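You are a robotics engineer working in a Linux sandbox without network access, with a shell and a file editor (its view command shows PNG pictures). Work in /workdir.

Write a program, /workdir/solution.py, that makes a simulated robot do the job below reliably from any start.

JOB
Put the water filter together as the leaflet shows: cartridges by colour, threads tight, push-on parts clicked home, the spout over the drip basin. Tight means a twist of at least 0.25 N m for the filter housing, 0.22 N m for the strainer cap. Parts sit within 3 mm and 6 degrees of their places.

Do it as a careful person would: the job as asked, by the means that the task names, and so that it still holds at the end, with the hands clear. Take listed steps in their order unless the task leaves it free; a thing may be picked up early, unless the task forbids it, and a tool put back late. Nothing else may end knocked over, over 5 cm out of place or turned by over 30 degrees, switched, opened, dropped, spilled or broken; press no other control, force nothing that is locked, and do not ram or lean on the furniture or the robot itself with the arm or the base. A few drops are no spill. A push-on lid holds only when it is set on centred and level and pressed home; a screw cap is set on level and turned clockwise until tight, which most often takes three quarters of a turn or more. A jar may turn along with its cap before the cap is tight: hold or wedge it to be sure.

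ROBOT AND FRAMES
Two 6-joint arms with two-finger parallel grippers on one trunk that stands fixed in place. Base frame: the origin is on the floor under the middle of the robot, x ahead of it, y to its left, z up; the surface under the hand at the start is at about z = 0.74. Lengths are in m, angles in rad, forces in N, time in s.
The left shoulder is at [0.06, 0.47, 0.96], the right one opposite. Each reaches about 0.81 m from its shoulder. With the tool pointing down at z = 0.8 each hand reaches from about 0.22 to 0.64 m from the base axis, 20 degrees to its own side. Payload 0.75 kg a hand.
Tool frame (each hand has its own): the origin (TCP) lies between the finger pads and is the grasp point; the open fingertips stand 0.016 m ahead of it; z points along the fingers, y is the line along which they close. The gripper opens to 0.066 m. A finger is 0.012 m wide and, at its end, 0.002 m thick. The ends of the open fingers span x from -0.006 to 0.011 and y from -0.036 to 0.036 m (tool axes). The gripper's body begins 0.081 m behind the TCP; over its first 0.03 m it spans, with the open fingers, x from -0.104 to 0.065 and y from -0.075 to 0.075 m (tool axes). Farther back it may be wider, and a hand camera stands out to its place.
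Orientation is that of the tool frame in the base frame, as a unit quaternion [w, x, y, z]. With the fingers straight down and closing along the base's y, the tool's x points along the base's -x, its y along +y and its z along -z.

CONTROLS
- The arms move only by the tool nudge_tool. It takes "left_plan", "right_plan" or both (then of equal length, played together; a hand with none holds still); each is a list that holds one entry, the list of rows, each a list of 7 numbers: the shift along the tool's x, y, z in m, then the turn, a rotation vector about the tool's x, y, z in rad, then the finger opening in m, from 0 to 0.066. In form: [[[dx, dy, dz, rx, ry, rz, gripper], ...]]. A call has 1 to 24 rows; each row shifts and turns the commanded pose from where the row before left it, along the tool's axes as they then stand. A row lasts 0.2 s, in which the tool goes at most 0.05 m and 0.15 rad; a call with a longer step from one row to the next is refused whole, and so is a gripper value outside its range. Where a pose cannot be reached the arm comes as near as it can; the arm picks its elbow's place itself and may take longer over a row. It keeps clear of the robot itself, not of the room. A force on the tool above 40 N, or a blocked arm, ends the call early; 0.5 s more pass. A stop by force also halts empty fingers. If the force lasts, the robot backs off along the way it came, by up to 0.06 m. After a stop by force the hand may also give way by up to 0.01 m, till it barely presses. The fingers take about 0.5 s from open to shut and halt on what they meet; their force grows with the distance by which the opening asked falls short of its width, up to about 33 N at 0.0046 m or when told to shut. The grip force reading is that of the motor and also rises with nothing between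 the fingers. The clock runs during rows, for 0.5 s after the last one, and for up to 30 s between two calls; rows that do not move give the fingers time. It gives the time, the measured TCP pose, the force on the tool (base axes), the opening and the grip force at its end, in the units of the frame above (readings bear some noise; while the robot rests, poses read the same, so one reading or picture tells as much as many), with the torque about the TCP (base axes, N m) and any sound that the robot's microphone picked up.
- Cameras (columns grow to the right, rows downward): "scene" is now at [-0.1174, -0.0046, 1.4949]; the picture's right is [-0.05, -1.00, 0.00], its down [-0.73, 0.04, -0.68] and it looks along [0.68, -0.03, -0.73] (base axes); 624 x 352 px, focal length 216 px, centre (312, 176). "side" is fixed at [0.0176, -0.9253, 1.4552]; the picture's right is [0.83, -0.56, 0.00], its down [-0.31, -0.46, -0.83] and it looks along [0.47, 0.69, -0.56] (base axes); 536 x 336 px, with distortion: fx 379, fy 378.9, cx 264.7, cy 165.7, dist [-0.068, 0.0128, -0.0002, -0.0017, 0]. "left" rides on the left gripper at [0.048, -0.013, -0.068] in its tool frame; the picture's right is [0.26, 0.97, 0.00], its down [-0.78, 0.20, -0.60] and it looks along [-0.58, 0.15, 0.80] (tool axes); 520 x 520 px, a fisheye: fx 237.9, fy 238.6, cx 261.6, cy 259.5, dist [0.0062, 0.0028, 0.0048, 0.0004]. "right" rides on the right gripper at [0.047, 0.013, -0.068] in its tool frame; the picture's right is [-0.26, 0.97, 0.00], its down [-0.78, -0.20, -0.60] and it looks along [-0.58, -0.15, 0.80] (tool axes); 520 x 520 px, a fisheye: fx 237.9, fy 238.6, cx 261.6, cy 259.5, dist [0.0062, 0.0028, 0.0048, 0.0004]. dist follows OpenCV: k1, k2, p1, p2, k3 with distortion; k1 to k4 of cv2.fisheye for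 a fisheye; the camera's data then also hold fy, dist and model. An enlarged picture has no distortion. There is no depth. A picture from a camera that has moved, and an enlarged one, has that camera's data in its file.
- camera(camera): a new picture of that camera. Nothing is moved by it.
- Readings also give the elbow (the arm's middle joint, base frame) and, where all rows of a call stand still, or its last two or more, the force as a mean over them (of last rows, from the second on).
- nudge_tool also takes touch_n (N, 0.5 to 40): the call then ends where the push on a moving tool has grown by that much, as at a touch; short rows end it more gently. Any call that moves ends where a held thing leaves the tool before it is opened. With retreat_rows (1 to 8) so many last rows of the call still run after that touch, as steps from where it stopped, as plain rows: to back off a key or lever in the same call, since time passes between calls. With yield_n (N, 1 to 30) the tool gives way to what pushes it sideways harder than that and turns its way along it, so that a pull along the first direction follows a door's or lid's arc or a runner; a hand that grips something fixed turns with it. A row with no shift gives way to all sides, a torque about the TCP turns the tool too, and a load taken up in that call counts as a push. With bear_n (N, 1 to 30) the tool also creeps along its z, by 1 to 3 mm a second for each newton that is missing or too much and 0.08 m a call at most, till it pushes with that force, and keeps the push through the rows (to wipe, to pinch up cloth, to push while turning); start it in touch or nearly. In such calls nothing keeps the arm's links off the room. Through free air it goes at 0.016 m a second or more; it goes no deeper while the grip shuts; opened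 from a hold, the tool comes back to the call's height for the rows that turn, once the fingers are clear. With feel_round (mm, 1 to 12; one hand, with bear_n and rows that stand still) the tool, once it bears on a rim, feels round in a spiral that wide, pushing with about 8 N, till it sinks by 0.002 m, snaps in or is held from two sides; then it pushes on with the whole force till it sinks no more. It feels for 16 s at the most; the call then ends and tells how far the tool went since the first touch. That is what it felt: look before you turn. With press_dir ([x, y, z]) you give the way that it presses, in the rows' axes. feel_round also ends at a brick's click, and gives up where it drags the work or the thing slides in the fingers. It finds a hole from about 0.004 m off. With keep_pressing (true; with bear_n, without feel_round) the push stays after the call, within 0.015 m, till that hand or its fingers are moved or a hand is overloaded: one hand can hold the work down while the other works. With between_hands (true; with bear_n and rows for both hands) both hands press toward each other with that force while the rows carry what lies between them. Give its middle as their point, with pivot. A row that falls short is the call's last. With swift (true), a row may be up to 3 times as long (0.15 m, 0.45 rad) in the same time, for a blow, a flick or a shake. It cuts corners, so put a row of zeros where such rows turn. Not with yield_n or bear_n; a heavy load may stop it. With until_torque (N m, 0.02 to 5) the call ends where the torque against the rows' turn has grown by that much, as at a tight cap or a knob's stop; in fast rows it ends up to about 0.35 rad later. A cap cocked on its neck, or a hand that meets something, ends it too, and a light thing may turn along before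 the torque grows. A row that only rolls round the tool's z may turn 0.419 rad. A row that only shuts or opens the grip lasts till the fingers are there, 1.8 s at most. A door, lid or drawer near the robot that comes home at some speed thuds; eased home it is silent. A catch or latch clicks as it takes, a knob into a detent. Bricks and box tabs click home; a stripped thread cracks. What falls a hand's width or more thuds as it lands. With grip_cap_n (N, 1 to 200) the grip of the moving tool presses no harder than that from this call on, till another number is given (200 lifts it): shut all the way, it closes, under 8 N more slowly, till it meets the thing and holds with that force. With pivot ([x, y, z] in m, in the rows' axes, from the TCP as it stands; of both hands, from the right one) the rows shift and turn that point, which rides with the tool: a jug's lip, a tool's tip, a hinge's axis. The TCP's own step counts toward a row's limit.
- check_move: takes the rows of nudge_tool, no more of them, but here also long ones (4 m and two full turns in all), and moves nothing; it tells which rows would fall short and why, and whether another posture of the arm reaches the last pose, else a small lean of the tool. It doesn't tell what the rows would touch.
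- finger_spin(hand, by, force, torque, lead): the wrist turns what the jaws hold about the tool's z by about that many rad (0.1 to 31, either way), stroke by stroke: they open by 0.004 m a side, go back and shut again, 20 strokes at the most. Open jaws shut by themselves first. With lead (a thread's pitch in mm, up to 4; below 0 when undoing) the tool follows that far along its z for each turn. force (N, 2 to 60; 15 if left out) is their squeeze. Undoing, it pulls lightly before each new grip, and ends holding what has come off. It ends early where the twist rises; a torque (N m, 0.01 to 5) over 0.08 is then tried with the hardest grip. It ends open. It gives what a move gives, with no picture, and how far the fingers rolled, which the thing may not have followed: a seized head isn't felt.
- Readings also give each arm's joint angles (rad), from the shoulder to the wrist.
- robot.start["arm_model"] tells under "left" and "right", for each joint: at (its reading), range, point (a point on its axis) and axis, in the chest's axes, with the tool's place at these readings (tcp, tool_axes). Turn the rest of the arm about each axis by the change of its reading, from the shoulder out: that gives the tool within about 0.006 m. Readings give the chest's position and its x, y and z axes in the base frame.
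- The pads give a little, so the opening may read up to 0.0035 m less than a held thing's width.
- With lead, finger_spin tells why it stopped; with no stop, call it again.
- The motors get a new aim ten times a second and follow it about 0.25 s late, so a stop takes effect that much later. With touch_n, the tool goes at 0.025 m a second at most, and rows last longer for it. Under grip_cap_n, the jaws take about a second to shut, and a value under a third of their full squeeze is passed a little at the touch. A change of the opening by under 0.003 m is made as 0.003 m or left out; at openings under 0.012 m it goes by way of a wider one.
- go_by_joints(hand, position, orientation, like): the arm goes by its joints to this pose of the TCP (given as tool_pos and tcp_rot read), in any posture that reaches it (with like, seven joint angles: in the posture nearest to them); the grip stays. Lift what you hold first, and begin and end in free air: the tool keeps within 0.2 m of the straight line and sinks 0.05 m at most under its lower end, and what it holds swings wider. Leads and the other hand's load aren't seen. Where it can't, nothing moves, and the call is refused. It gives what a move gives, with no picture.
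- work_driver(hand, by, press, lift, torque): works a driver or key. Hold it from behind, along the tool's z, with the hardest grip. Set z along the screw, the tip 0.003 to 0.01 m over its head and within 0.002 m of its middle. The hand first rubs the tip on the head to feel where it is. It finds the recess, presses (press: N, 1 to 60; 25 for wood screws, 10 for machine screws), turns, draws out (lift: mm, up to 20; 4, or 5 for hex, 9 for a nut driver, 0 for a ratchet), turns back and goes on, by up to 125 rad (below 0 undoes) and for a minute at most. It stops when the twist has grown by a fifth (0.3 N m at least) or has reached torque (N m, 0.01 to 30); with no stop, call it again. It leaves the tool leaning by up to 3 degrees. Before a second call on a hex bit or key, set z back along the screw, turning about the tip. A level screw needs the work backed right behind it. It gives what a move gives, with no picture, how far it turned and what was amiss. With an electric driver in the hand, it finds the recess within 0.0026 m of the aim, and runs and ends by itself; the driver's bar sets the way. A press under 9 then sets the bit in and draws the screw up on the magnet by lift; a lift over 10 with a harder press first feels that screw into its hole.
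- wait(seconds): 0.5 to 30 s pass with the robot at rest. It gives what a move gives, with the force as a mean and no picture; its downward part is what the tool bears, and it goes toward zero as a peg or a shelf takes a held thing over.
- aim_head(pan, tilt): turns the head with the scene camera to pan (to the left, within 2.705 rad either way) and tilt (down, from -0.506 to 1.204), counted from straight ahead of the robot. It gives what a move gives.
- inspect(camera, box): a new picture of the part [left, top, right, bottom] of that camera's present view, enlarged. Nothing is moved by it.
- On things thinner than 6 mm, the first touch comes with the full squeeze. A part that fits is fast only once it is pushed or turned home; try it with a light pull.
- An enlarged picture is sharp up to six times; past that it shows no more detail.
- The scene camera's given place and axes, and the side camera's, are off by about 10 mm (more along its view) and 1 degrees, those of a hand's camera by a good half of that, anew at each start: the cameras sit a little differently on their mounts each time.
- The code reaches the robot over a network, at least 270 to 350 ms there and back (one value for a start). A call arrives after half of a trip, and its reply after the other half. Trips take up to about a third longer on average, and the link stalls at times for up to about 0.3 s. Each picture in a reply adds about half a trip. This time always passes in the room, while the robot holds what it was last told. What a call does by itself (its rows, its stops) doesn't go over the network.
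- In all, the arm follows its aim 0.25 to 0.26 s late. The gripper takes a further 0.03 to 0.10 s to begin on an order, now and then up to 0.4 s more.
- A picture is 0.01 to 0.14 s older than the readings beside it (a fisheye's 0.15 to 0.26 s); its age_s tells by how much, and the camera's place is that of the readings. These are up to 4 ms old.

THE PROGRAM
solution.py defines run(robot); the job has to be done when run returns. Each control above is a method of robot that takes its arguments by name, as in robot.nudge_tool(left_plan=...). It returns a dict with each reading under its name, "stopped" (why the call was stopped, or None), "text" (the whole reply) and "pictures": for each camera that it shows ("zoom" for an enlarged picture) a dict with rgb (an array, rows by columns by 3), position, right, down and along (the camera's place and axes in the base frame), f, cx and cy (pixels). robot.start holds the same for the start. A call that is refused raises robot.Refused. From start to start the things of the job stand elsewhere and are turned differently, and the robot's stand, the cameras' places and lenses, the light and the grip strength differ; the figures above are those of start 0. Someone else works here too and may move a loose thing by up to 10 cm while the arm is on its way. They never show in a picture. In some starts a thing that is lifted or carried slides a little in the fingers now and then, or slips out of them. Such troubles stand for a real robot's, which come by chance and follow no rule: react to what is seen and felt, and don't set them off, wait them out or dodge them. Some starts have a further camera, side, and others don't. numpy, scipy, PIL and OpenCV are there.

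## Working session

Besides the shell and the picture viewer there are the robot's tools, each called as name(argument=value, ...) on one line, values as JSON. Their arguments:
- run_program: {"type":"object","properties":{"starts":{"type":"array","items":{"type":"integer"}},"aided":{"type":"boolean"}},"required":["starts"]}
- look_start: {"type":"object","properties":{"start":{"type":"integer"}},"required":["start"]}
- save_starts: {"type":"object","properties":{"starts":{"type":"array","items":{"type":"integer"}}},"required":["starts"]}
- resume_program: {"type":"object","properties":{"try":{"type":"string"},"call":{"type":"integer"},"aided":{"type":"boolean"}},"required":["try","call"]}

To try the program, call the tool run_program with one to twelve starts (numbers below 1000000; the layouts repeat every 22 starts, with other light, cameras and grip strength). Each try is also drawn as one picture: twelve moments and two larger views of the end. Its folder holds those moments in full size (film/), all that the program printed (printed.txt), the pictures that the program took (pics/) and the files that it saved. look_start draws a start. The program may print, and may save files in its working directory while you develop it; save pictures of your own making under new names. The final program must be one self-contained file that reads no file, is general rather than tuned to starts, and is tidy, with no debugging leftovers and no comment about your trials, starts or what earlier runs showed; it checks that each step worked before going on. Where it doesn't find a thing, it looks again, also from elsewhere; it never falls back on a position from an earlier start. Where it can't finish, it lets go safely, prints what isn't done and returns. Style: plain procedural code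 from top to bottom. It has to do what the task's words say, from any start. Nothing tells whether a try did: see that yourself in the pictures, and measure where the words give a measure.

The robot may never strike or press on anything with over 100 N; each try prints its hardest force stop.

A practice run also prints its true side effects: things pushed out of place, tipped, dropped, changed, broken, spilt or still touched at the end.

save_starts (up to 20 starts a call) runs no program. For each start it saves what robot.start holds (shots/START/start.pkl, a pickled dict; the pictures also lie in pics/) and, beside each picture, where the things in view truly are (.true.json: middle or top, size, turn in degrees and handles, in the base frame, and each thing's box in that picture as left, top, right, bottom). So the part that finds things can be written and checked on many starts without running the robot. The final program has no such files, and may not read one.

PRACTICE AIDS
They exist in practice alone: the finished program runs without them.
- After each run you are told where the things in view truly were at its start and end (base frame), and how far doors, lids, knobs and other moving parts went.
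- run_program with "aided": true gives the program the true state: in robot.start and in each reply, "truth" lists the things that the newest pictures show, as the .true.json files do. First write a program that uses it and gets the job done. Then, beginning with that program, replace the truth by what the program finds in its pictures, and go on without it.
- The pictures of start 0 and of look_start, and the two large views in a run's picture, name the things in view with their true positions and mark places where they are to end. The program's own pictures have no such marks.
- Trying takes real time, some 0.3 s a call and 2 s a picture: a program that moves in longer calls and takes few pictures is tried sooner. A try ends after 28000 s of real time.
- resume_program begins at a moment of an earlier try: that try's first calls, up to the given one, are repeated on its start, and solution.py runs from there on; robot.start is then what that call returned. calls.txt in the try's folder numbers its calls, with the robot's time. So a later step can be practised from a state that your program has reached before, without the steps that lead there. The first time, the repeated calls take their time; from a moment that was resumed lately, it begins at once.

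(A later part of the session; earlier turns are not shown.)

```bash
cd /workdir; wc -l src/*.py
```

```text
   104 src/a_geometry.py
   109 src/b_solids.py
   155 src/c_things.py
   141 src/d_pictures.py
   324 src/e_arm.py
   149 src/f_find.py
   260 src/g_plan.py
   239 src/h_survey.py
   222 src/i_handling.py
   111 src/ia_freeing.py
   355 src/j_mounting.py
    58 src/k_run.py
  2227 total
```

```bash
cd /workdir; cat src/a_*.py src/b_*.py src/c_*.py
```

```text
import functools
import itertools

import cv2
import numpy as np
from scipy.ndimage import distance_transform_edt
from scipy.optimize import least_squares
from scipy.spatial.transform import Rotation

# ---------------------------------------------------------------- poses

DEG = np.pi / 180
UP = np.array([0.0, 0.0, 1.0])


def turn(vector):
    return cv2.Rodrigues(np.asarray(vector, float))[0]


def turn_vector(R):
    return Rotation.from_matrix(R).as_rotvec()


def rot(axis, angle):
    R = np.zeros(np.shape(angle) + (3, 3))
    i, j = (axis + 1) % 3, (axis + 2) % 3
    R[..., axis, axis] = 1
    R[..., i, i] = R[..., j, j] = np.cos(angle)
    R[..., j, i], R[..., i, j] = np.sin(angle), -np.sin(angle)
    return R


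def rot_x(angle):
    return rot(0, angle)


def rot_y(angle):
    return rot(1, angle)


def rot_z(angle):
    return rot(2, angle)


def pose(p=(0, 0, 0), R=np.eye(3)):
    T = np.zeros(np.broadcast_shapes(np.shape(p)[:-1], R.shape[:-2]) + (4, 4))
    T[..., :3, :3], T[..., :3, 3], T[..., 3, 3] = R, p, 1
    return T


def inv(T):
    return np.linalg.inv(T)


def apply(T, points):
    """Points carried by a pose, or by each of a stack of poses."""
    return np.asarray(points, float) @ np.swapaxes(T[..., :3, :3], -1, -2) + (T[:3, 3] if T.ndim == 2 else T[:, None, :3, 3])


def shifted(T, by):
    return pose(by) @ T


def turned_about(centre, R):
    """The motion that turns the room by R about a point."""
    return pose(centre - R @ centre, R)


def unit(v):
    return v / np.maximum(np.linalg.norm(v, axis=-1, keepdims=True), 1e-12)


def wrap(angle, period=2 * np.pi):
    return (angle + period / 2) % period - period / 2


def heading(v):
    return np.arctan2(v[..., 1], v[..., 0])


def angle_between(a, b):
    return np.arccos(np.clip(unit(a) @ unit(b), -1, 1))


def turn_onto(a, b):
    """The shortest turn that takes direction a to direction b."""
    return turn(unit(np.cross(a, b)) * angle_between(a, b))


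def twist(u, centre):
    """The motion that shifts by u[:3] and turns by the rotation vector u[3:] about centre."""
    return shifted(turned_about(centre, turn(u[3:])), u[:3])


def difference(goal, T):
    """The shift and the turn that take pose T to the goal."""
    return np.append(goal[:3, 3] - T[:3, 3], turn_vector(goal[:3, :3] @ T[:3, :3].T))


def levelled(T):
    """The pose with its z axis set straight up."""
    return pose(T[:3, 3], turn_onto(T[:3, 2], UP) @ T[:3, :3])


# ---------------------------------------------------------------- solids


def cyl(radius, z0, z1, colour, at=(0, 0), hole=0.0, frame=None, top=None):
    """A cylinder or, with another radius at its top, a cone."""
    T, top = pose([at[0], at[1], (z0 + z1) / 2]), radius if top is None else top
    return dict(round=True, T=T if frame is None else frame @ T, hole=hole, colour=colour, shaded=False,
                flare=np.full(2, (top - radius) / (z1 - z0)), half=np.array([radius + top, radius + top, z1 - z0]) / 2)


def capped(radius, z0, z1, bevel, colour, at=(0, 0), hole=0.0, frame=None):
    """A cylinder with a bevel round its top."""
    return [cyl(radius, z0, z1 - bevel, colour, at, hole, frame), cyl(radius, z1 - bevel, z1, colour, at, 0, frame, radius - bevel)]


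def box(hx, hy, z0, z1, colour, at=(0, 0), hole=0.0, frame=None, flare=(0, 0)):
    """A box whose half widths, hx and hy at mid height, grow by flare for each metre along z."""
    return dict(cyl(hx, z0, z1, colour, at, hole, frame), round=False, flare=np.array(flare, float), shaded=not any(flare),
                half=np.array([hx, hy, (z1 - z0) / 2]))


def bulk(solid):
    """The radius of a ball that holds a solid."""
    return np.linalg.norm(solid["half"]) * (1 + abs(solid["flare"]).sum() * (not solid["round"]))


def moved(T, solids):
    return [dict(s, T=T @ s["T"]) for s in solids]


def span(o, d, half, solid):
    """Where rays enter and leave an endless round or square bar along z, which may taper."""
    if solid["round"]:
        radius, growth = half[0] + solid["flare"][0] * o[2], solid["flare"][0] * d[:, 2]
        a = d[:, 0] ** 2 + d[:, 1] ** 2 - growth ** 2 + 1e-12
        b = (d[:, :2] @ o[:2] - radius * growth) / a
        disc = b * b - (o[:2] @ o[:2] - radius ** 2) / a
        root = np.sign(a) * np.sqrt(np.maximum(disc, 0))
        enter, leave = np.where((a < 0) & (growth < 0), -np.inf, -b - root), np.where((a < 0) & (growth > 0), np.inf, -b + root)
        return np.where(disc > 0, enter, np.inf), np.where(disc > 0, leave, -np.inf)
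    normals = np.column_stack([[1, -1, 0, 0], [0, 0, 1, -1], -np.repeat(solid["flare"], 2)])
    outward = normals @ d.T
    t = (np.repeat(half[:2], 2) - normals @ o)[:, None] / outward
    return np.where(outward < 0, t, -np.inf).max(0), np.where(outward > 0, t, np.inf).min(0)


def cast(solids, eye, rays):
    """For each ray the distance to the first solid, its index (-1 for none) and how level its face lies."""
    depth, index, level = np.full(len(rays), np.inf), np.full(len(rays), -1), np.ones(len(rays))
    for i, s in enumerate(solids):
        R, towards = s["T"][:3, :3], s["T"][:3, 3] - eye
        near = np.flatnonzero((rays @ towards) ** 2 >= towards @ towards - bulk(s) ** 2)
        if not len(near):
            continue
        o, d = -towards @ R, rays[near] @ R + 1e-12
        za, zb = (-s["half"][2] - o[2]) / d[:, 2], (s["half"][2] - o[2]) / d[:, 2]
        cap = np.minimum(za, zb)
        enter, leave = span(o, d, s["half"], s)
        enter, leave = np.maximum(enter, cap), np.minimum(leave, np.maximum(za, zb))
        if s["hole"]:
            h0, h1 = span(o, d, np.full(2, s["hole"]), s)
            enter = np.where((h0 < enter) & (enter < h1), h1, enter)
        hit = (enter < leave) & (enter > 0) & (enter < depth[near])
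        depth[near[hit]], index[near[hit]] = enter[hit], i
        level[near[hit]] = np.where(enter[hit] == cap[hit], abs(R[2, 2]), 0.6 * np.hypot(R[2, 0], R[2, 1])) if s["shaded"] else 1
    return depth, index, level


def outline(solids, eye):
    """Points along the edges and the silhouettes of solids: place, tangent, length stood for and owner."""
    ring = (np.arange(48) + 0.5) * 2 * np.pi / 48
    radial = np.stack([np.cos(ring), np.sin(ring), 0 * ring], 1)
    along = (np.arange(14)[:, None] + 0.5) / 7 - 1
    out = []
    for i, s in enumerate(solids):
        half, pieces = s["half"], []
        sizes = [half] + ([np.array([s["hole"], s["hole"], half[2]])] if s["hole"] else [])
        if s["round"]:
            for size in sizes:
                for z in (-half[2], half[2]):
                    pieces.append((radial * (size[0] + s["flare"][0] * z) + UP * z, np.cross(UP, radial), size[0] * 2 * np.pi / 48))
            o = apply(inv(s["T"]), eye)
            for side in () if s["flare"].any() else (-1, 1):
                a = heading(o) + side * np.arccos(min(1, half[0] / max(np.hypot(o[0], o[1]), 1e-9)))
                pieces.append((half[0] * rot_z(a)[:, 0] + along * half[2] * UP, UP, half[2] / 7))
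        else:
            for size in sizes:
                for k, axis in enumerate(np.eye(3)):
                    for a, b in ((1, 1), (1, -1), (-1, 1), (-1, -1)):
                        line = np.roll([0, a, b], k) + along * axis
                        line = line * (size + line[:, 2:] * size[2] * np.append(s["flare"], 0))
                        pieces.append((line, unit(line[1] - line[0]), size[k] / 7))
        for points, tangent, length in pieces:
            n = len(points)
            out.append((apply(s["T"], points), np.broadcast_to(tangent, (n, 3)) @ s["T"][:3, :3].T,
                        np.full(n, length), np.full(n, i)))
    return [np.concatenate(column) for column in zip(*out)]


def distance_to(solids, points):
    """How far points lie outside the nearest of the solids, whose holes count as filled."""
    nearest = np.full(points.shape[:-1], np.inf)
    for s in solids:
        p = abs((points - s["T"][:3, 3]) @ s["T"][:3, :3])
        over = np.stack([np.hypot(p[..., 0], p[..., 1]), p[..., 2]], -1) - s["half"][1:] if s["round"] else p - s["half"]
        nearest = np.minimum(nearest, np.linalg.norm(np.maximum(over, 0), axis=-1) + np.minimum(over.max(-1), 0))
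    return nearest


# ---------------------------------------------------------------- the things of the job

COLOURS = dict(unknown=(np.nan,) * 3, chrome=(np.nan,) * 3, table=(76, 52, 34), wood=(128, 92, 50), white=(168, 164, 159),
               grey=(74, 74, 76), black=(27, 26, 24), orange=(162, 78, 23), blue=(31, 67, 127), red=(125, 27, 22),
               gauze=(45, 32, 24), clear=(76, 86, 90), carbon=(39, 38, 38), slotted=(82, 82, 84), finger=(26, 25, 25),
               steel=(112, 112, 116))

TABLE_TOP = 0.74
PLATE_TOP = 0.774
TABLE = [box(0.4, 0.85, 0.70, TABLE_TOP - 0.002, "table", (0.6, 0))]
TRUNK = [box(0.1, 0.7, 0.5, 0.89, "unknown", (0.08, 0))]

# The base's own frame lies on its plate under the middle neck, x away from the robot and y to the left.
NECKS = [(0, 0.0855), (0, 0), (0, -0.0855)]
INLET, WELL, STEM, OUTLET, FRAME = (-0.0866, 0.1055), (-0.0866, 0.0252), (-0.0867, -0.0855), (0.0179, -0.181), (-0.0698, -0.1812)
BASE = [box(0.0786, 0.1777, TABLE_TOP - PLATE_TOP, 0, "white", (-0.0355, -0.0466)),
        cyl(0.0046, 0, 0.0157, "grey", INLET), cyl(0.0125, 0, 0.0217, "grey", WELL, 0.0088),
        cyl(0.004, 0, 0.013, "chrome", STEM), cyl(0.004, 0.013, 0.014, "steel", STEM, top=0.003),
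        cyl(0.0068, 0, 0.0188, "chrome", OUTLET), cyl(0.0068, 0.0188, 0.02, "steel", OUTLET, top=0.0056),
        box(0.0333, 0.0333, 0, 0.004, "grey", FRAME, 0.03)]
for neck, colour in zip(NECKS, ("orange", "black", "blue")):
    BASE += [cyl(0.036, 0, 0.0002, colour, neck, 0.0307), cyl(0.0233, 0, 0.0141, "grey", neck),
             cyl(0.0059, 0.0141, 0.034, colour, neck)]
BASE = [dict(solid, shaded=True) for solid in BASE]

PORT = pose([0, 0, 0.009], rot_y(np.pi / 2))
SHAPES = dict(
    ring=[cyl(0.029, -0.002, 0.002, "black", hole=0.0243)],
    housing=[cyl(0.029, -0.065, -0.051, "white", hole=0.0241), cyl(0.0278, -0.051, 0.04, "clear", hole=0.0241),
             *capped(0.0285, 0.04, 0.045, 0.002, "white"), *capped(0.0188, 0.045, 0.065, 0.0013, "white")],
    gauze=[*capped(0.008, 0.006, 0.0165, 0.0008, "red"), cyl(0.0079, -0.0165, 0.006, "gauze")],
    cap=capped(0.0176, -0.0142, 0.0142, 0.0018, "grey"),
    knob=capped(0.0161, -0.0112, 0.0114, 0.003, "blue"),
    elbow=[cyl(0.011, -0.018, 0, "white", hole=0.005), *capped(0.0095, 0, 0.018, 0.002, "white"),
           cyl(0.008, 0, 0.0176, "white", frame=PORT), cyl(0.0064, 0.0176, 0.0206, "blue", frame=PORT)],
    basin=[box(0.029, 0.029, -0.01, 0.01, "grey", hole=0.0261), box(0.028, 0.028, -0.01, 0.001, "grey", hole=0.022),
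           box(0.028, 0.028, -0.01, -0.007, "grey")],
    grid=[box(0.025, 0.025, -0.0105, -0.0075, "slotted"), *capped(0.006, -0.0075, 0.0105, 0.0015, "chrome")]
    + [box(0.001, 0.009, -0.0075, -0.0074, "black", (x, 0), frame=pose(R=rot_z(k * np.pi / 2))) for k in range(4) for x in (0.012, 0.017, 0.022)])
NECK_LINE = np.array([(0, 0, 0.0316), (0, 0, 0.1267), (0.0042, 0, 0.1422), (0.0155, 0, 0.1535), (0.031, 0, 0.1577), (0.0663, 0, 0.1577),
                      (0.0756, 0, 0.1552), (0.0823, 0, 0.1484), (0.0848, 0, 0.1392), (0.0848, 0, 0.1137)])
SHAPES["spout"] = [cyl(0.0125, 0, 0.0291, "chrome", hole=0.006), cyl(0.0125, 0.0291, 0.0316, "steel", top=0.01)] + [
    cyl(0.0053, 0, np.linalg.norm(b - a), "chrome", frame=pose(a, rot_y(heading((b - a)[[2, 0]])))) for a, b in zip(NECK_LINE, NECK_LINE[1:])]
for name, ends, middle in (("sediment", "orange", "white"), ("carbon", "black", "carbon"), ("membrane", "blue", "white")):
    SHAPES[name] = [cyl(0.018, -0.044, -0.022, ends), cyl(0.0176, -0.022, 0.0286, middle), *capped(0.018, 0.0286, 0.044, 0.0018, ends)]

# The leaflet, the stands that the rings and the spout come on, and where those parts rest on their stands.
FIXTURES = ("leaflet", "board", "block")
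SHAPES["leaflet"] = [box(0.003, 0.213, 0, 0.305, "white", frame=pose(R=rot_y(0.55)))]
SHAPES["board"] = [box(0.0416, 0.117, 0, 0.005, "wood")] + [box(0.035, 0.006, 0.005, 0.017, "wood", (0, y)) for y in (-0.078, 0, 0.078)]
SHAPES["block"] = [box(0.069, 0.036, 0, 0.0146, "wood")]
RIB_ENDS = [box(0.004, 0.007, 0.005, 0.03, "wood", (x, y)) for x in (-0.032, 0.032) for y in (-0.078, 0, 0.078)]
STAND = dict(ring="board", spout="block")
ON_STAND = dict(ring=[pose([0, y, 0.019]) for y in (0.078, 0, -0.078)],
                spout=[pose(R=rot_z(yaw)) @ pose([-0.0333, 0, 0.0152], rot_y(0.046)) for yaw in (0, np.pi)])

# The leaflet's order: each part with its place on the base, the height and the turn with which it comes to rest there,
# and how far it sinks from where it first meets its seat.
ORDER = ([("ring", neck, 0.002, 0, 0.015) for neck in NECKS]
         + [(kind, neck, 0.059, 0, 0.0195) for kind, neck in zip(("sediment", "carbon", "membrane"), NECKS)]
         + [("housing", NECKS[k], 0.078, 0, 0.002) for k in (1, 0, 2)]
         + [("gauze", WELL, 0.0165, 0, 0.0217), ("cap", WELL, 0.029, 0, 0.007), ("knob", STEM, 0.012, 0, 0.013),
            ("elbow", INLET, 0.019, 90, 0.015), ("basin", FRAME, 0.01, 0, 0.004), ("grid", FRAME, 0.0215, 0, 0.009),
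            ("spout", OUTLET, 0.001, 180, 0.019)])
CLICKED = ("knob", "elbow", "spout")

# The threads: their pitch, how far the part sinks till it is tight, and the twist to turn it to, well over the least that counts.
THREADS = dict(housing=(0.0033, 0.009, 0.36), cap=(0.002, 0.006, 0.32))

# Rings and housings pass over a peg or a cartridge on their way down, so they are brought in higher than the rest.
HEADROOM = dict(ring=0.045, housing=0.102)

# ---------------------------------------------------------------- the hand

FINGER_X, FINGER_END, WIDE_OPEN = 0.0033, 0.016, 0.066
DOWNWARD = np.diag([-1.0, 1.0, -1.0])


def fingertips(gap):
    return [box(0.0096, 0.0002, 0, 0.028, "finger", flare=(0.318, 0),
                frame=pose([FINGER_X, side * gap / 2, FINGER_END], rot_x(np.pi + side * 0.08))) for side in (1, -1)]


def fingers(gap):
    """What the fingers hide from the hand's camera."""
    return fingertips(gap) + [box(0.022, 0.0105, 0.018, 0.09, "unknown", flare=(0.32, 0.24),
                                  frame=pose([FINGER_X, side * gap / 2, FINGER_END], rot_x(np.pi + side * 0.27)))
                              for side in (1, -1)]


def hand_balls(gap):
    """Balls (x, y, z, radius) that stand for the hand in the tool's frame: the fingers first, then the rest."""
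    finger = [(0.0145, 0.004, 0.0015), (0.009, 0.005, 0.0025), (0.002, 0.006, 0.0037), (-0.007, 0.007, 0.0052),
              (-0.018, 0.009, 0.007), (-0.031, 0.011, 0.01), (-0.046, 0.012, 0.014), (-0.064, 0.012, 0.015)]
    balls = [(FINGER_X + a * x, b * (gap / 2 + r), z, r) for z, x, r in finger for a in (-1, 1) for b in (-1, 1)]
    balls += [(x, y, -0.09, 0.016) for x in (-0.01, 0.01) for y in (-0.062, -0.03, 0, 0.03, 0.062)]
    balls += [(0.053, y, -0.081, 0.013) for y in (-0.013, 0.013)] + [(-0.08, y, -0.117, 0.026) for y in (-0.01, 0.01)]
    balls += [(-0.045, 0, -0.11, 0.025), (0, 0, -0.125, 0.04), (0, 0, -0.165, 0.036), (0, 0, -0.2, 0.04)]
    return np.array(balls)


def grip_lines(kind):
    """Where a part can be gripped: middle, closing direction, width, how far along the fingers, and if fit for mounting."""
    x, y, z = np.eye(3)
    if kind == "ring":
        return [(0 * z, y, 0.058, 0.0135, True)]
    if kind == "housing":
        return [(0.0565 * z, y, 0.038, 0.008, True)] + [(h * z, y, 0.055, 0.003, False) for h in (0.022, 0, -0.035)]
    if kind == "gauze":
        return [(0.011 * z, y, 0.016, 0.0115, True)]
    if kind == "cap":
        return [(0.004 * z, y, 0.035, 0.007, True)]
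    if kind == "knob":
        return [(0.003 * z, y, 0.032, 0.009, True)]
    if kind == "basin":
        return [(0.003 * z, y, 0.058, 0.011, True)]
    if kind == "grid":
        return [(0.004 * z, rot_z(a * DEG) @ y, 0.012, 0.011, True) for a in range(0, 90, 15)]
    if kind == "elbow":
        return [(0.009 * z + 0.0055 * x, x, 0.030, 0.011, True), (0 * z, z, 0.035, 0.011, False), (0.008 * z, y, 0.019, 0.011, True)]
    if kind == "spout":
        return [(h * z, rot_z(a * DEG) @ y, w, 0.005, True) for h, w in ((0.019, 0.025), (0.042, 0.0106)) for a in range(0, 180, 10)]
    return [(0.031 * z, y, 0.036, 0.003, True), (0.01 * z, y, 0.035, 0.003, True), (-0.025 * z, y, 0.036, 0.006, False)]


def spins(kind):
    """The turns about its own axis that leave a part looking the same."""
    return np.arange(0, 360, dict(basin=90, grid=90, elbow=360, spout=360, board=180, block=180).get(kind, 10)) * DEG


@functools.cache
def surface_points(kind):
    """Points spread over a part's surface."""
    points = outline(SHAPES[kind], np.array([1.0, 0.3, 0.2]))[0]
    return points[np.unique(np.rint(points / 0.011), axis=0, return_index=True)[1]]


def on_table(kind, R):
    """The pose of a part that rests on the table, turned by R, over the origin."""
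    return pose((TABLE_TOP - apply(pose(R=R), outline(SHAPES[kind], UP)[0])[:, 2].min()) * UP, R)


@functools.cache
def ways_to_rest(kind, lying):
    """The poses in which a thing can stand or lie on the table."""
    if kind == "leaflet":
        return [on_table(kind, rot_z(yaw * DEG)) for yaw in range(-30, 31, 5) if not lying]
    if not lying:
        tilts = [] if kind == "spout" else [np.eye(3)]
    elif kind in ("elbow", "spout"):
        tilts = [rot_x(side * (96 if kind == "elbow" else 93) * DEG) for side in (1, -1)]
    else:
        tilts = [] if kind in ("ring", "basin", "grid", *FIXTURES) else [rot_y(90 * DEG)]
    yaws = np.arange(0, 360 if lying else 360 // len(spins(kind)), dict(spout=7.5, board=6, block=10).get(kind, 15)) * DEG
    return [on_table(kind, rot_z(yaw) @ R) for R in tilts for yaw in yaws]
```

```bash
cd /workdir; cat src/d_*.py src/f_*.py
```

```text
# ---------------------------------------------------------------- pictures


def make_view(picture):
    """A picture with its camera: T is the camera's pose, with x to the right, y down and z along the view."""
    axes = np.stack([picture["right"], picture["down"], picture["along"]], 1)
    view = dict(T=pose(picture["position"], Rotation.from_matrix(axes).as_matrix()),
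                f=np.array([picture["f"], picture.get("fy", picture["f"])]),
                c=np.array([picture["cx"], picture["cy"]]) - 0.5,
                fisheye=picture["dist"] if picture.get("model") == "fisheye" else None,
                image=cv2.GaussianBlur(np.float32(picture["rgb"]), (0, 0), 0.7))
    view["usable"] = np.zeros(view["image"].shape[:2], np.uint8)
    view["usable"][2:-2, 2:-2] = 1
    if view["fisheye"] is not None:
        rows, columns = np.indices(view["usable"].shape)
        view["usable"][np.hypot(columns - view["c"][0], rows - view["c"][1]) > 1.12 * view["f"][0]] = 0
    return view


def project(view, points):
    p = apply(inv(view["T"]), points)
    if view["fisheye"] is None:
        return p[..., :2] / np.maximum(p[..., 2:], 1e-4) * view["f"] + view["c"]
    r = np.maximum(np.linalg.norm(p[..., :2], axis=-1, keepdims=True), 1e-9)
    theta = np.arctan2(r, p[..., 2:])
    bent = theta * np.polyval([*view["fisheye"][::-1], 1], np.minimum(theta, 1.3) ** 2)
    return p[..., :2] / r * bent * view["f"] + view["c"]


def sample(image, pixels, how=cv2.INTER_LINEAR):
    """The image at an (n, m, 2) array of pixels; zero outside of it."""
    pixels = np.float32(np.clip(pixels, -50, 5000))
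    return np.concatenate([cv2.remap(image, part, None, how) for part in np.array_split(pixels, len(pixels) // 30000 + 1)])


def in_view(view, points):
    return sample(view["usable"], project(view, points)[:, None], cv2.INTER_NEAREST)[:, 0] > 0


def shade(solids, eye, rays):
    """The colour that rays are expected to meet (nan where unknown), with the distance and the solid."""
    depth, index, level = cast(solids, eye, rays)
    table = np.array([COLOURS[s["colour"]] for s in solids] + [COLOURS["unknown"]], float)
    return table[index] * (0.75 + 0.25 * level[:, None]), depth, index


def visible_edges(view, solids, others):
    """The edges of solids that a view should show, each with the colour step expected across it."""
    eye = view["T"][:3, 3]
    points, tangents, lengths, owner = outline(solids, eye)
    keep = np.flatnonzero(in_view(view, points))
    rays, distance = unit(points[keep] - eye), np.linalg.norm(points[keep] - eye, axis=1)
    across = np.cross(rays, tangents[keep])
    weight = np.clip(np.linalg.norm(across, axis=1) * lengths[keep] / distance * view["f"][0] / 4, 0, 1.5)
    across = unit(across)
    sides = [shade(solids + others, eye, unit(rays + k * across / view["f"][0])) for k in (-0.8, 0.8)]
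    own = [(index == owner[keep]) & (abs(depth - distance) < 0.003 + 0.4 * np.array([s["half"][0] for s in solids])[owner[keep]])
           for _, depth, index in sides]
    covered = np.minimum(sides[0][1], sides[1][1]) < distance - 0.012
    step = np.log(sides[1][0]) - np.log(sides[0][0])
    mirrors = np.array([s["colour"] == "chrome" for s in solids + others] + [False])
    good = (own[0] | own[1]) & ~covered & ~(np.linalg.norm(step, axis=1) < 0.2) & ~(mirrors[sides[0][2]] & mirrors[sides[1][2]])
    keep, across = keep[good], across[good]
    pixels = project(view, points[keep])
    tangent = unit(project(view, points[keep] + 1e-4 * tangents[keep]) - pixels)
    normal = tangent[:, ::-1] * [1, -1]
    normal *= np.sign(np.sum(normal * (project(view, points[keep] + 1e-4 * across) - pixels), 1))[:, None]
    return dict(id=keep, points=points[keep], pixels=pixels, normal=normal, step=step[good], weight=weight[good])


def edge_profiles(view, edges, reach):
    """How much the picture looks like each edge, at half-pixel steps along its normal."""
    offsets = np.arange(-2 * reach - 3, 2 * reach + 4) / 2
    pixels = edges["pixels"][:, None] + offsets[None, :, None] * edges["normal"][:, None]
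    colours = sample(view["image"], pixels)
    usable = sample(view["usable"], pixels, cv2.INTER_NEAREST)
    slope = (colours[:, 4:] - colours[:, :-4]) / (colours.mean(1, keepdims=True) + 15)
    expected = np.nan_to_num(unit(edges["step"]))
    size = np.linalg.norm(slope, axis=2)
    along = np.maximum(np.einsum("nkc,nc->nk", slope, expected), 0)
    strength = np.where(np.isnan(edges["step"][:, :1]), 0.6 * size, along ** 3 / (size ** 2 + 1e-9))
    peak = np.zeros_like(strength)
    middle = strength[:, 1:-1]
    peak[:, 1:-1] = (middle >= strength[:, 2:]) & (middle > strength[:, :-2])
    bend = np.minimum(strength[:, 2:] + strength[:, :-2] - 2 * middle, -1e-9)
    where = offsets[3:-3] + np.clip((strength[:, :-2] - strength[:, 2:]) / bend / 4, -0.25, 0.25)
    score = peak[:, 1:-1] * middle ** 2 / (middle ** 2 + 0.12 ** 2) * usable[:, 1:-5] * usable[:, 5:-1]
    best = np.argsort(-score, 1)[:, :5]
    return np.take_along_axis(where, best, 1), np.take_along_axis(score, best, 1)


def settle_edges(J, where, score, weight, u, prior_at, blurs):
    """Moves the parameters u till the edges lie on peaks of their profiles; returns u and the support."""
    for blur in blurs:
        pull = score * np.exp(-0.5 * ((where - (J @ u)[:, None]) / blur) ** 2)
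        total = pull.sum(1) + 1e-9
        w = weight * total / (total + 0.25) / (2 * blur ** 2 + 2)
        u = np.linalg.solve(J.T @ (J * w[:, None]) + np.eye(len(u)), J.T @ (w * (pull * where).sum(1) / total) + prior_at)
    found = (score * np.exp(-0.5 * (where - (J @ u)[:, None]) ** 2)).max(1)
    return u, weight @ found - 0.5 * (u - prior_at) @ (u - prior_at), J.T @ (J * w[:, None])


def fit(views, solids, others, centre, freedom, reach=12, rounds=3):
    """The small motion of solids about centre that lays their edges on those of the pictures.

    The rows of freedom are the motions allowed (shift, then turn), each one standard deviation long.
    Returns the motion, the share of the expected edges that was found, their number and the information gained.
    """
    freedom = np.asarray(freedom, float)
    total, share, count, information = np.zeros(len(freedom)), 0.0, 0.0, None
    draws = np.random.default_rng(0).normal(size=(24, len(freedom)))
    for stage in range(rounds):
        motion = twist(total @ freedom, centre)
        rows = []
        for view in views:
            edges = visible_edges(view, moved(motion, solids), others)
            if len(edges["id"]) > 3:
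                back = apply(inv(motion), edges["points"])
                J = np.stack([np.sum((project(view, apply(twist((total + 0.01 * e) @ freedom, centre), back))
                                      - edges["pixels"]) * edges["normal"], 1) / 0.01 for e in np.eye(len(freedom))], 1)
                rows.append((J, *edge_profiles(view, edges, max(4, reach // 2 ** stage)), edges["weight"]))
        if not rows:
            return np.eye(4), 0.0, 0.0, None
        J, where, score, weight = [np.concatenate(column) for column in zip(*rows)]
        wide = max(4, reach // 2 ** stage) / 2
        starts = [(0 * total, np.geomspace(wide, 0.8, 12)), (0 * total, np.geomspace(1.5, 0.8, 6))]
        if stage == 0:
            scale = min(1.0, wide / (np.sqrt(np.mean(np.sum(J * J, 1))) + 1e-9))
            starts += [(scale * d, np.geomspace(max(wide / 3, 1), 0.8, 8)) for d in draws]
        u, support, information = max((settle_edges(J, where, score, weight, u, -total, blurs) for u, blurs in starts),
                                      key=lambda result: result[1])
        total = total + u
        count = weight.sum()
        share = (support + 0.5 * total @ total) / count
    return twist(total @ freedom, centre), share, count, information


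def free_motions(shift, angle):
    return np.diag([shift] * 3 + [angle] * 3)


# ---------------------------------------------------------------- finding things by their colours

CLASSES = [name for name in COLOURS if name != "unknown"]


def colour_space(rgb):
    logs = np.log(np.float32(rgb) + 6)
    return np.stack([logs.mean(-1), logs[..., 0] - logs[..., 1], logs[..., 1] - logs[..., 2]], -1)


def balanced(view):
    """A view with its exposure and colour cast set right by the table, or by the white plate where no table shows."""
    pixels = view["image"][view["usable"] > 0][::7]
    tones = colour_space(pixels)
    brown = pixels[(abs(tones[:, 1] - 0.33) < 0.2) & (abs(tones[:, 2] - 0.33) < 0.2)]
    if len(brown) > 0.08 * len(pixels):
        gain = COLOURS["table"] / np.median(brown, 0)
    else:
        gain = COLOURS["white"] / np.percentile(pixels, 80, 0)
    return dict(view, image=np.float32(view["image"] * gain))


def classify(view):
    """Adds to a balanced view how well each pixel fits each class of colour."""
    tones = colour_space(view["image"])
    fits = []
    for name in CLASSES:
        off = tones - colour_space(COLOURS[name])
        leeway = 0.08 + 0.0014 * np.ptp(COLOURS[name]) + 100 / np.max(COLOURS[name]) ** 2
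        fits.append(np.exp(-0.5 * (off[..., 0] / np.where(off[..., 0] > 0, 0.25, 0.4)) ** 2
                           - 0.5 * (off[..., 1] ** 2 + off[..., 2] ** 2) / leeway ** 2))
    fits = np.nan_to_num(np.stack(fits, -1))
    view["fits"] = fits / (fits.max(-1, keepdims=True) + 0.01)
    view["fits"][..., CLASSES.index("chrome")] = 1 - view["fits"][..., CLASSES.index("table")]
    return view


def classes_of(solids):
    return np.array([CLASSES.index(s["colour"]) if s["colour"] in CLASSES else -1 for s in solids] + [-1])


def template(solids, eye, size=26):
    """Points on the visible faces of solids and just beside them: place, class, sign and weight."""
    centre = np.mean([s["T"][:3, 3] for s in solids], 0)
    R = turn_onto(UP, unit(centre - eye))
    corners = (outline(solids, eye)[0] - eye) @ R
    low, high = (corners[:, :2] / corners[:, 2:]).min(0), (corners[:, :2] / corners[:, 2:]).max(0)
    pitch = np.sqrt(np.prod(high - low)) / size
    grid = np.stack(np.meshgrid(*[np.arange(a - 2 * pitch, b + 2.5 * pitch, pitch) for a, b in zip(low, high)], [1.0]), -1)[:, :, 0]
    rays = unit(grid.reshape(-1, 3)) @ R.T
    depth, index, _ = cast(solids, eye, rays)
    away, (rows, columns) = distance_transform_edt((index < 0).reshape(grid.shape[:2]), return_indices=True)
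    away, nearest = away.ravel(), (rows * grid.shape[1] + columns).ravel()
    kinds = classes_of(solids)[index[nearest]]
    keep = (kinds >= 0) & ((away == 0) | (abs(away - 2) < 0.5))
    kinds, inside = kinds[keep], away[keep] == 0
    weight = np.where(inside, np.bincount(kinds, inside)[kinds].clip(1) ** -0.5, 1.0)
    weight = np.where(inside, 0.65 * weight / weight[inside].sum(), 0.35 / max((~inside).sum(), 1))
    return eye + rays[keep] * depth[nearest][keep, None], kinds, inside, weight


def class_fits(view, points, kinds):
    """How well a view fits these classes at these points, and whether it shows the points."""
    pixels = np.rint(project(view, points)).astype(int)
    columns, rows = pixels[..., 0].clip(0, view["usable"].shape[1] - 1), pixels[..., 1].clip(0, view["usable"].shape[0] - 1)
    return view["fits"][rows, columns, kinds], view["usable"][rows, columns] > 0


def agreement(view, pattern, shifts):
    """How well a template fits a view, from 0 to 1, at each of some shifts."""
    points, kinds, inside, weight = pattern
    fits, shown = class_fits(view, points + shifts[:, None], kinds)
    return np.where(shown, np.where(inside, fits, 1 - fits), np.where(inside, 0.4, 0.8)) @ weight / weight.sum()


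def colour_match(view, solids, others):
    """How well the colours of solids fit a view where others leave them in sight, and how much of them only they explain."""
    eye = view["T"][:3, 3]
    points, kinds, inside, weight = template(solids, eye)
    depth, index, _ = cast(others, eye, unit(points - eye))
    fits, shown = class_fits(view, points, kinds)
    shown &= depth > np.linalg.norm(points - eye, axis=1) - 0.012
    behind = classes_of(others)[index]
    explained = class_fits(view, points, behind)[0] * (behind >= 0)
    match = np.average(np.where(inside, fits, np.maximum(1 - fits, explained)), weights=weight * shown * (inside | (behind >= 0)) + 1e-9)
    return match, np.average(fits * shown * (1 - explained), weights=weight * inside)


def grid_of(xs, ys):
    return np.stack(np.meshgrid(xs, ys, [0.0]), -1).reshape(-1, 3)


def search(view, solids, ways, places, cell_size=0.16):
    """Tries solids in each of some poses at each of some places; gives the best fits, as score and pose, the best first."""
    found = []
    cells = np.floor(places[:, :2] / cell_size) @ [1, 100]
    for cell in np.unique(cells):
        middle = places[cells == cell].mean(0)
        shifts = places[cells == cell] - middle
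        for T in ways:
            pattern = template(moved(shifted(T, middle), solids), view["T"][:3, 3])
            few = np.searchsorted(np.cumsum(pattern[3]), (np.arange(24) + 0.5) / 24 * pattern[3].sum())
            likely = shifts[np.argsort(-agreement(view, [column[few] for column in pattern[:3]] + [np.ones(24)], shifts))[:20]]
            scores = agreement(view, pattern, likely)
            found.append((scores.max(), shifted(T, middle + likely[scores.argmax()])))
    return sorted(found, key=lambda option: -option[0])


def verify(view, solids, T, others, tilt=0.01, expected=True):
    """Lays solids that are about at T on a view's edges. Returns how convincing that is, from 0 to about 1, and their pose.

    Chrome has faint edges and takes on the colours round it, so where it is expected its outline is enough.
    """
    chrome = solids[0]["colour"] == "chrome"
    tilt, size = max(tilt, 0.03 * chrome), max(bulk(solid) for solid in solids)
    reach = int(np.clip((0.008 + 0.1 * size) * view["f"][0] / np.linalg.norm((T - view["T"])[:3, 3]), 6, 32))
    freedom = np.diag([0.004, 0.004, 0.0012 + 0.03 * tilt, tilt, tilt, 0.12])
    motion, share, count, _ = fit([view], moved(T, solids), others, T[:3, 3], freedom, reach)
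    match, telling = colour_match(view, moved(motion @ T, solids), others)
    edges = min((share / 0.52) ** 2 if chrome else share / 0.75, 1.1) * min(count / 12, 1)
    colours = np.clip(2 * match - (0.5 if chrome else 0.8), 0, 1.1) * min(telling / 0.3, 1)
    return edges * max(colours, 0.7 * (chrome and expected)), motion @ T


def unexplained(view, known):
    """A view with those pixels left out of use that show known solids."""
    usable = view["usable"].copy()
    for solid, kind in zip(known, classes_of(known)):
        points = outline([solid], view["T"][:3, 3])[0]
        points = points[in_view(view, points)]
        if len(points) > 8 and solid["colour"] not in ("table", "wood"):
            hull = cv2.convexHull(np.int32(project(view, points)))
            x, y, width, height = cv2.boundingRect(hull)
            window = np.s_[y:y + height, x:x + width]
            covered = cv2.fillConvexPoly(np.zeros_like(usable[window]), hull - [x, y], 1) > 0
            usable[window][covered & ((kind < 0) | (view["fits"][window][..., kind] > 0.3))] = 0
    return dict(view, usable=usable)


def spot(view, solids, ways, places, others, tilt=0.01):
    """Where solids most convincingly are, of some poses at some places: how convincing it is, and their pose."""
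    found, tried = [(0.0, None)], []
    for score, T in search(unexplained(view, others), solids, ways, places):
        if len(tried) == 8 or score < 0.55:
            break
        if sum(np.linalg.norm((T - other)[:3, 3]) < 0.025 for other in tried) < 4:
            tried.append(T)
            found.append(verify(view, solids, T, others, tilt, False))
    return max(found, key=lambda option: option[0])
```

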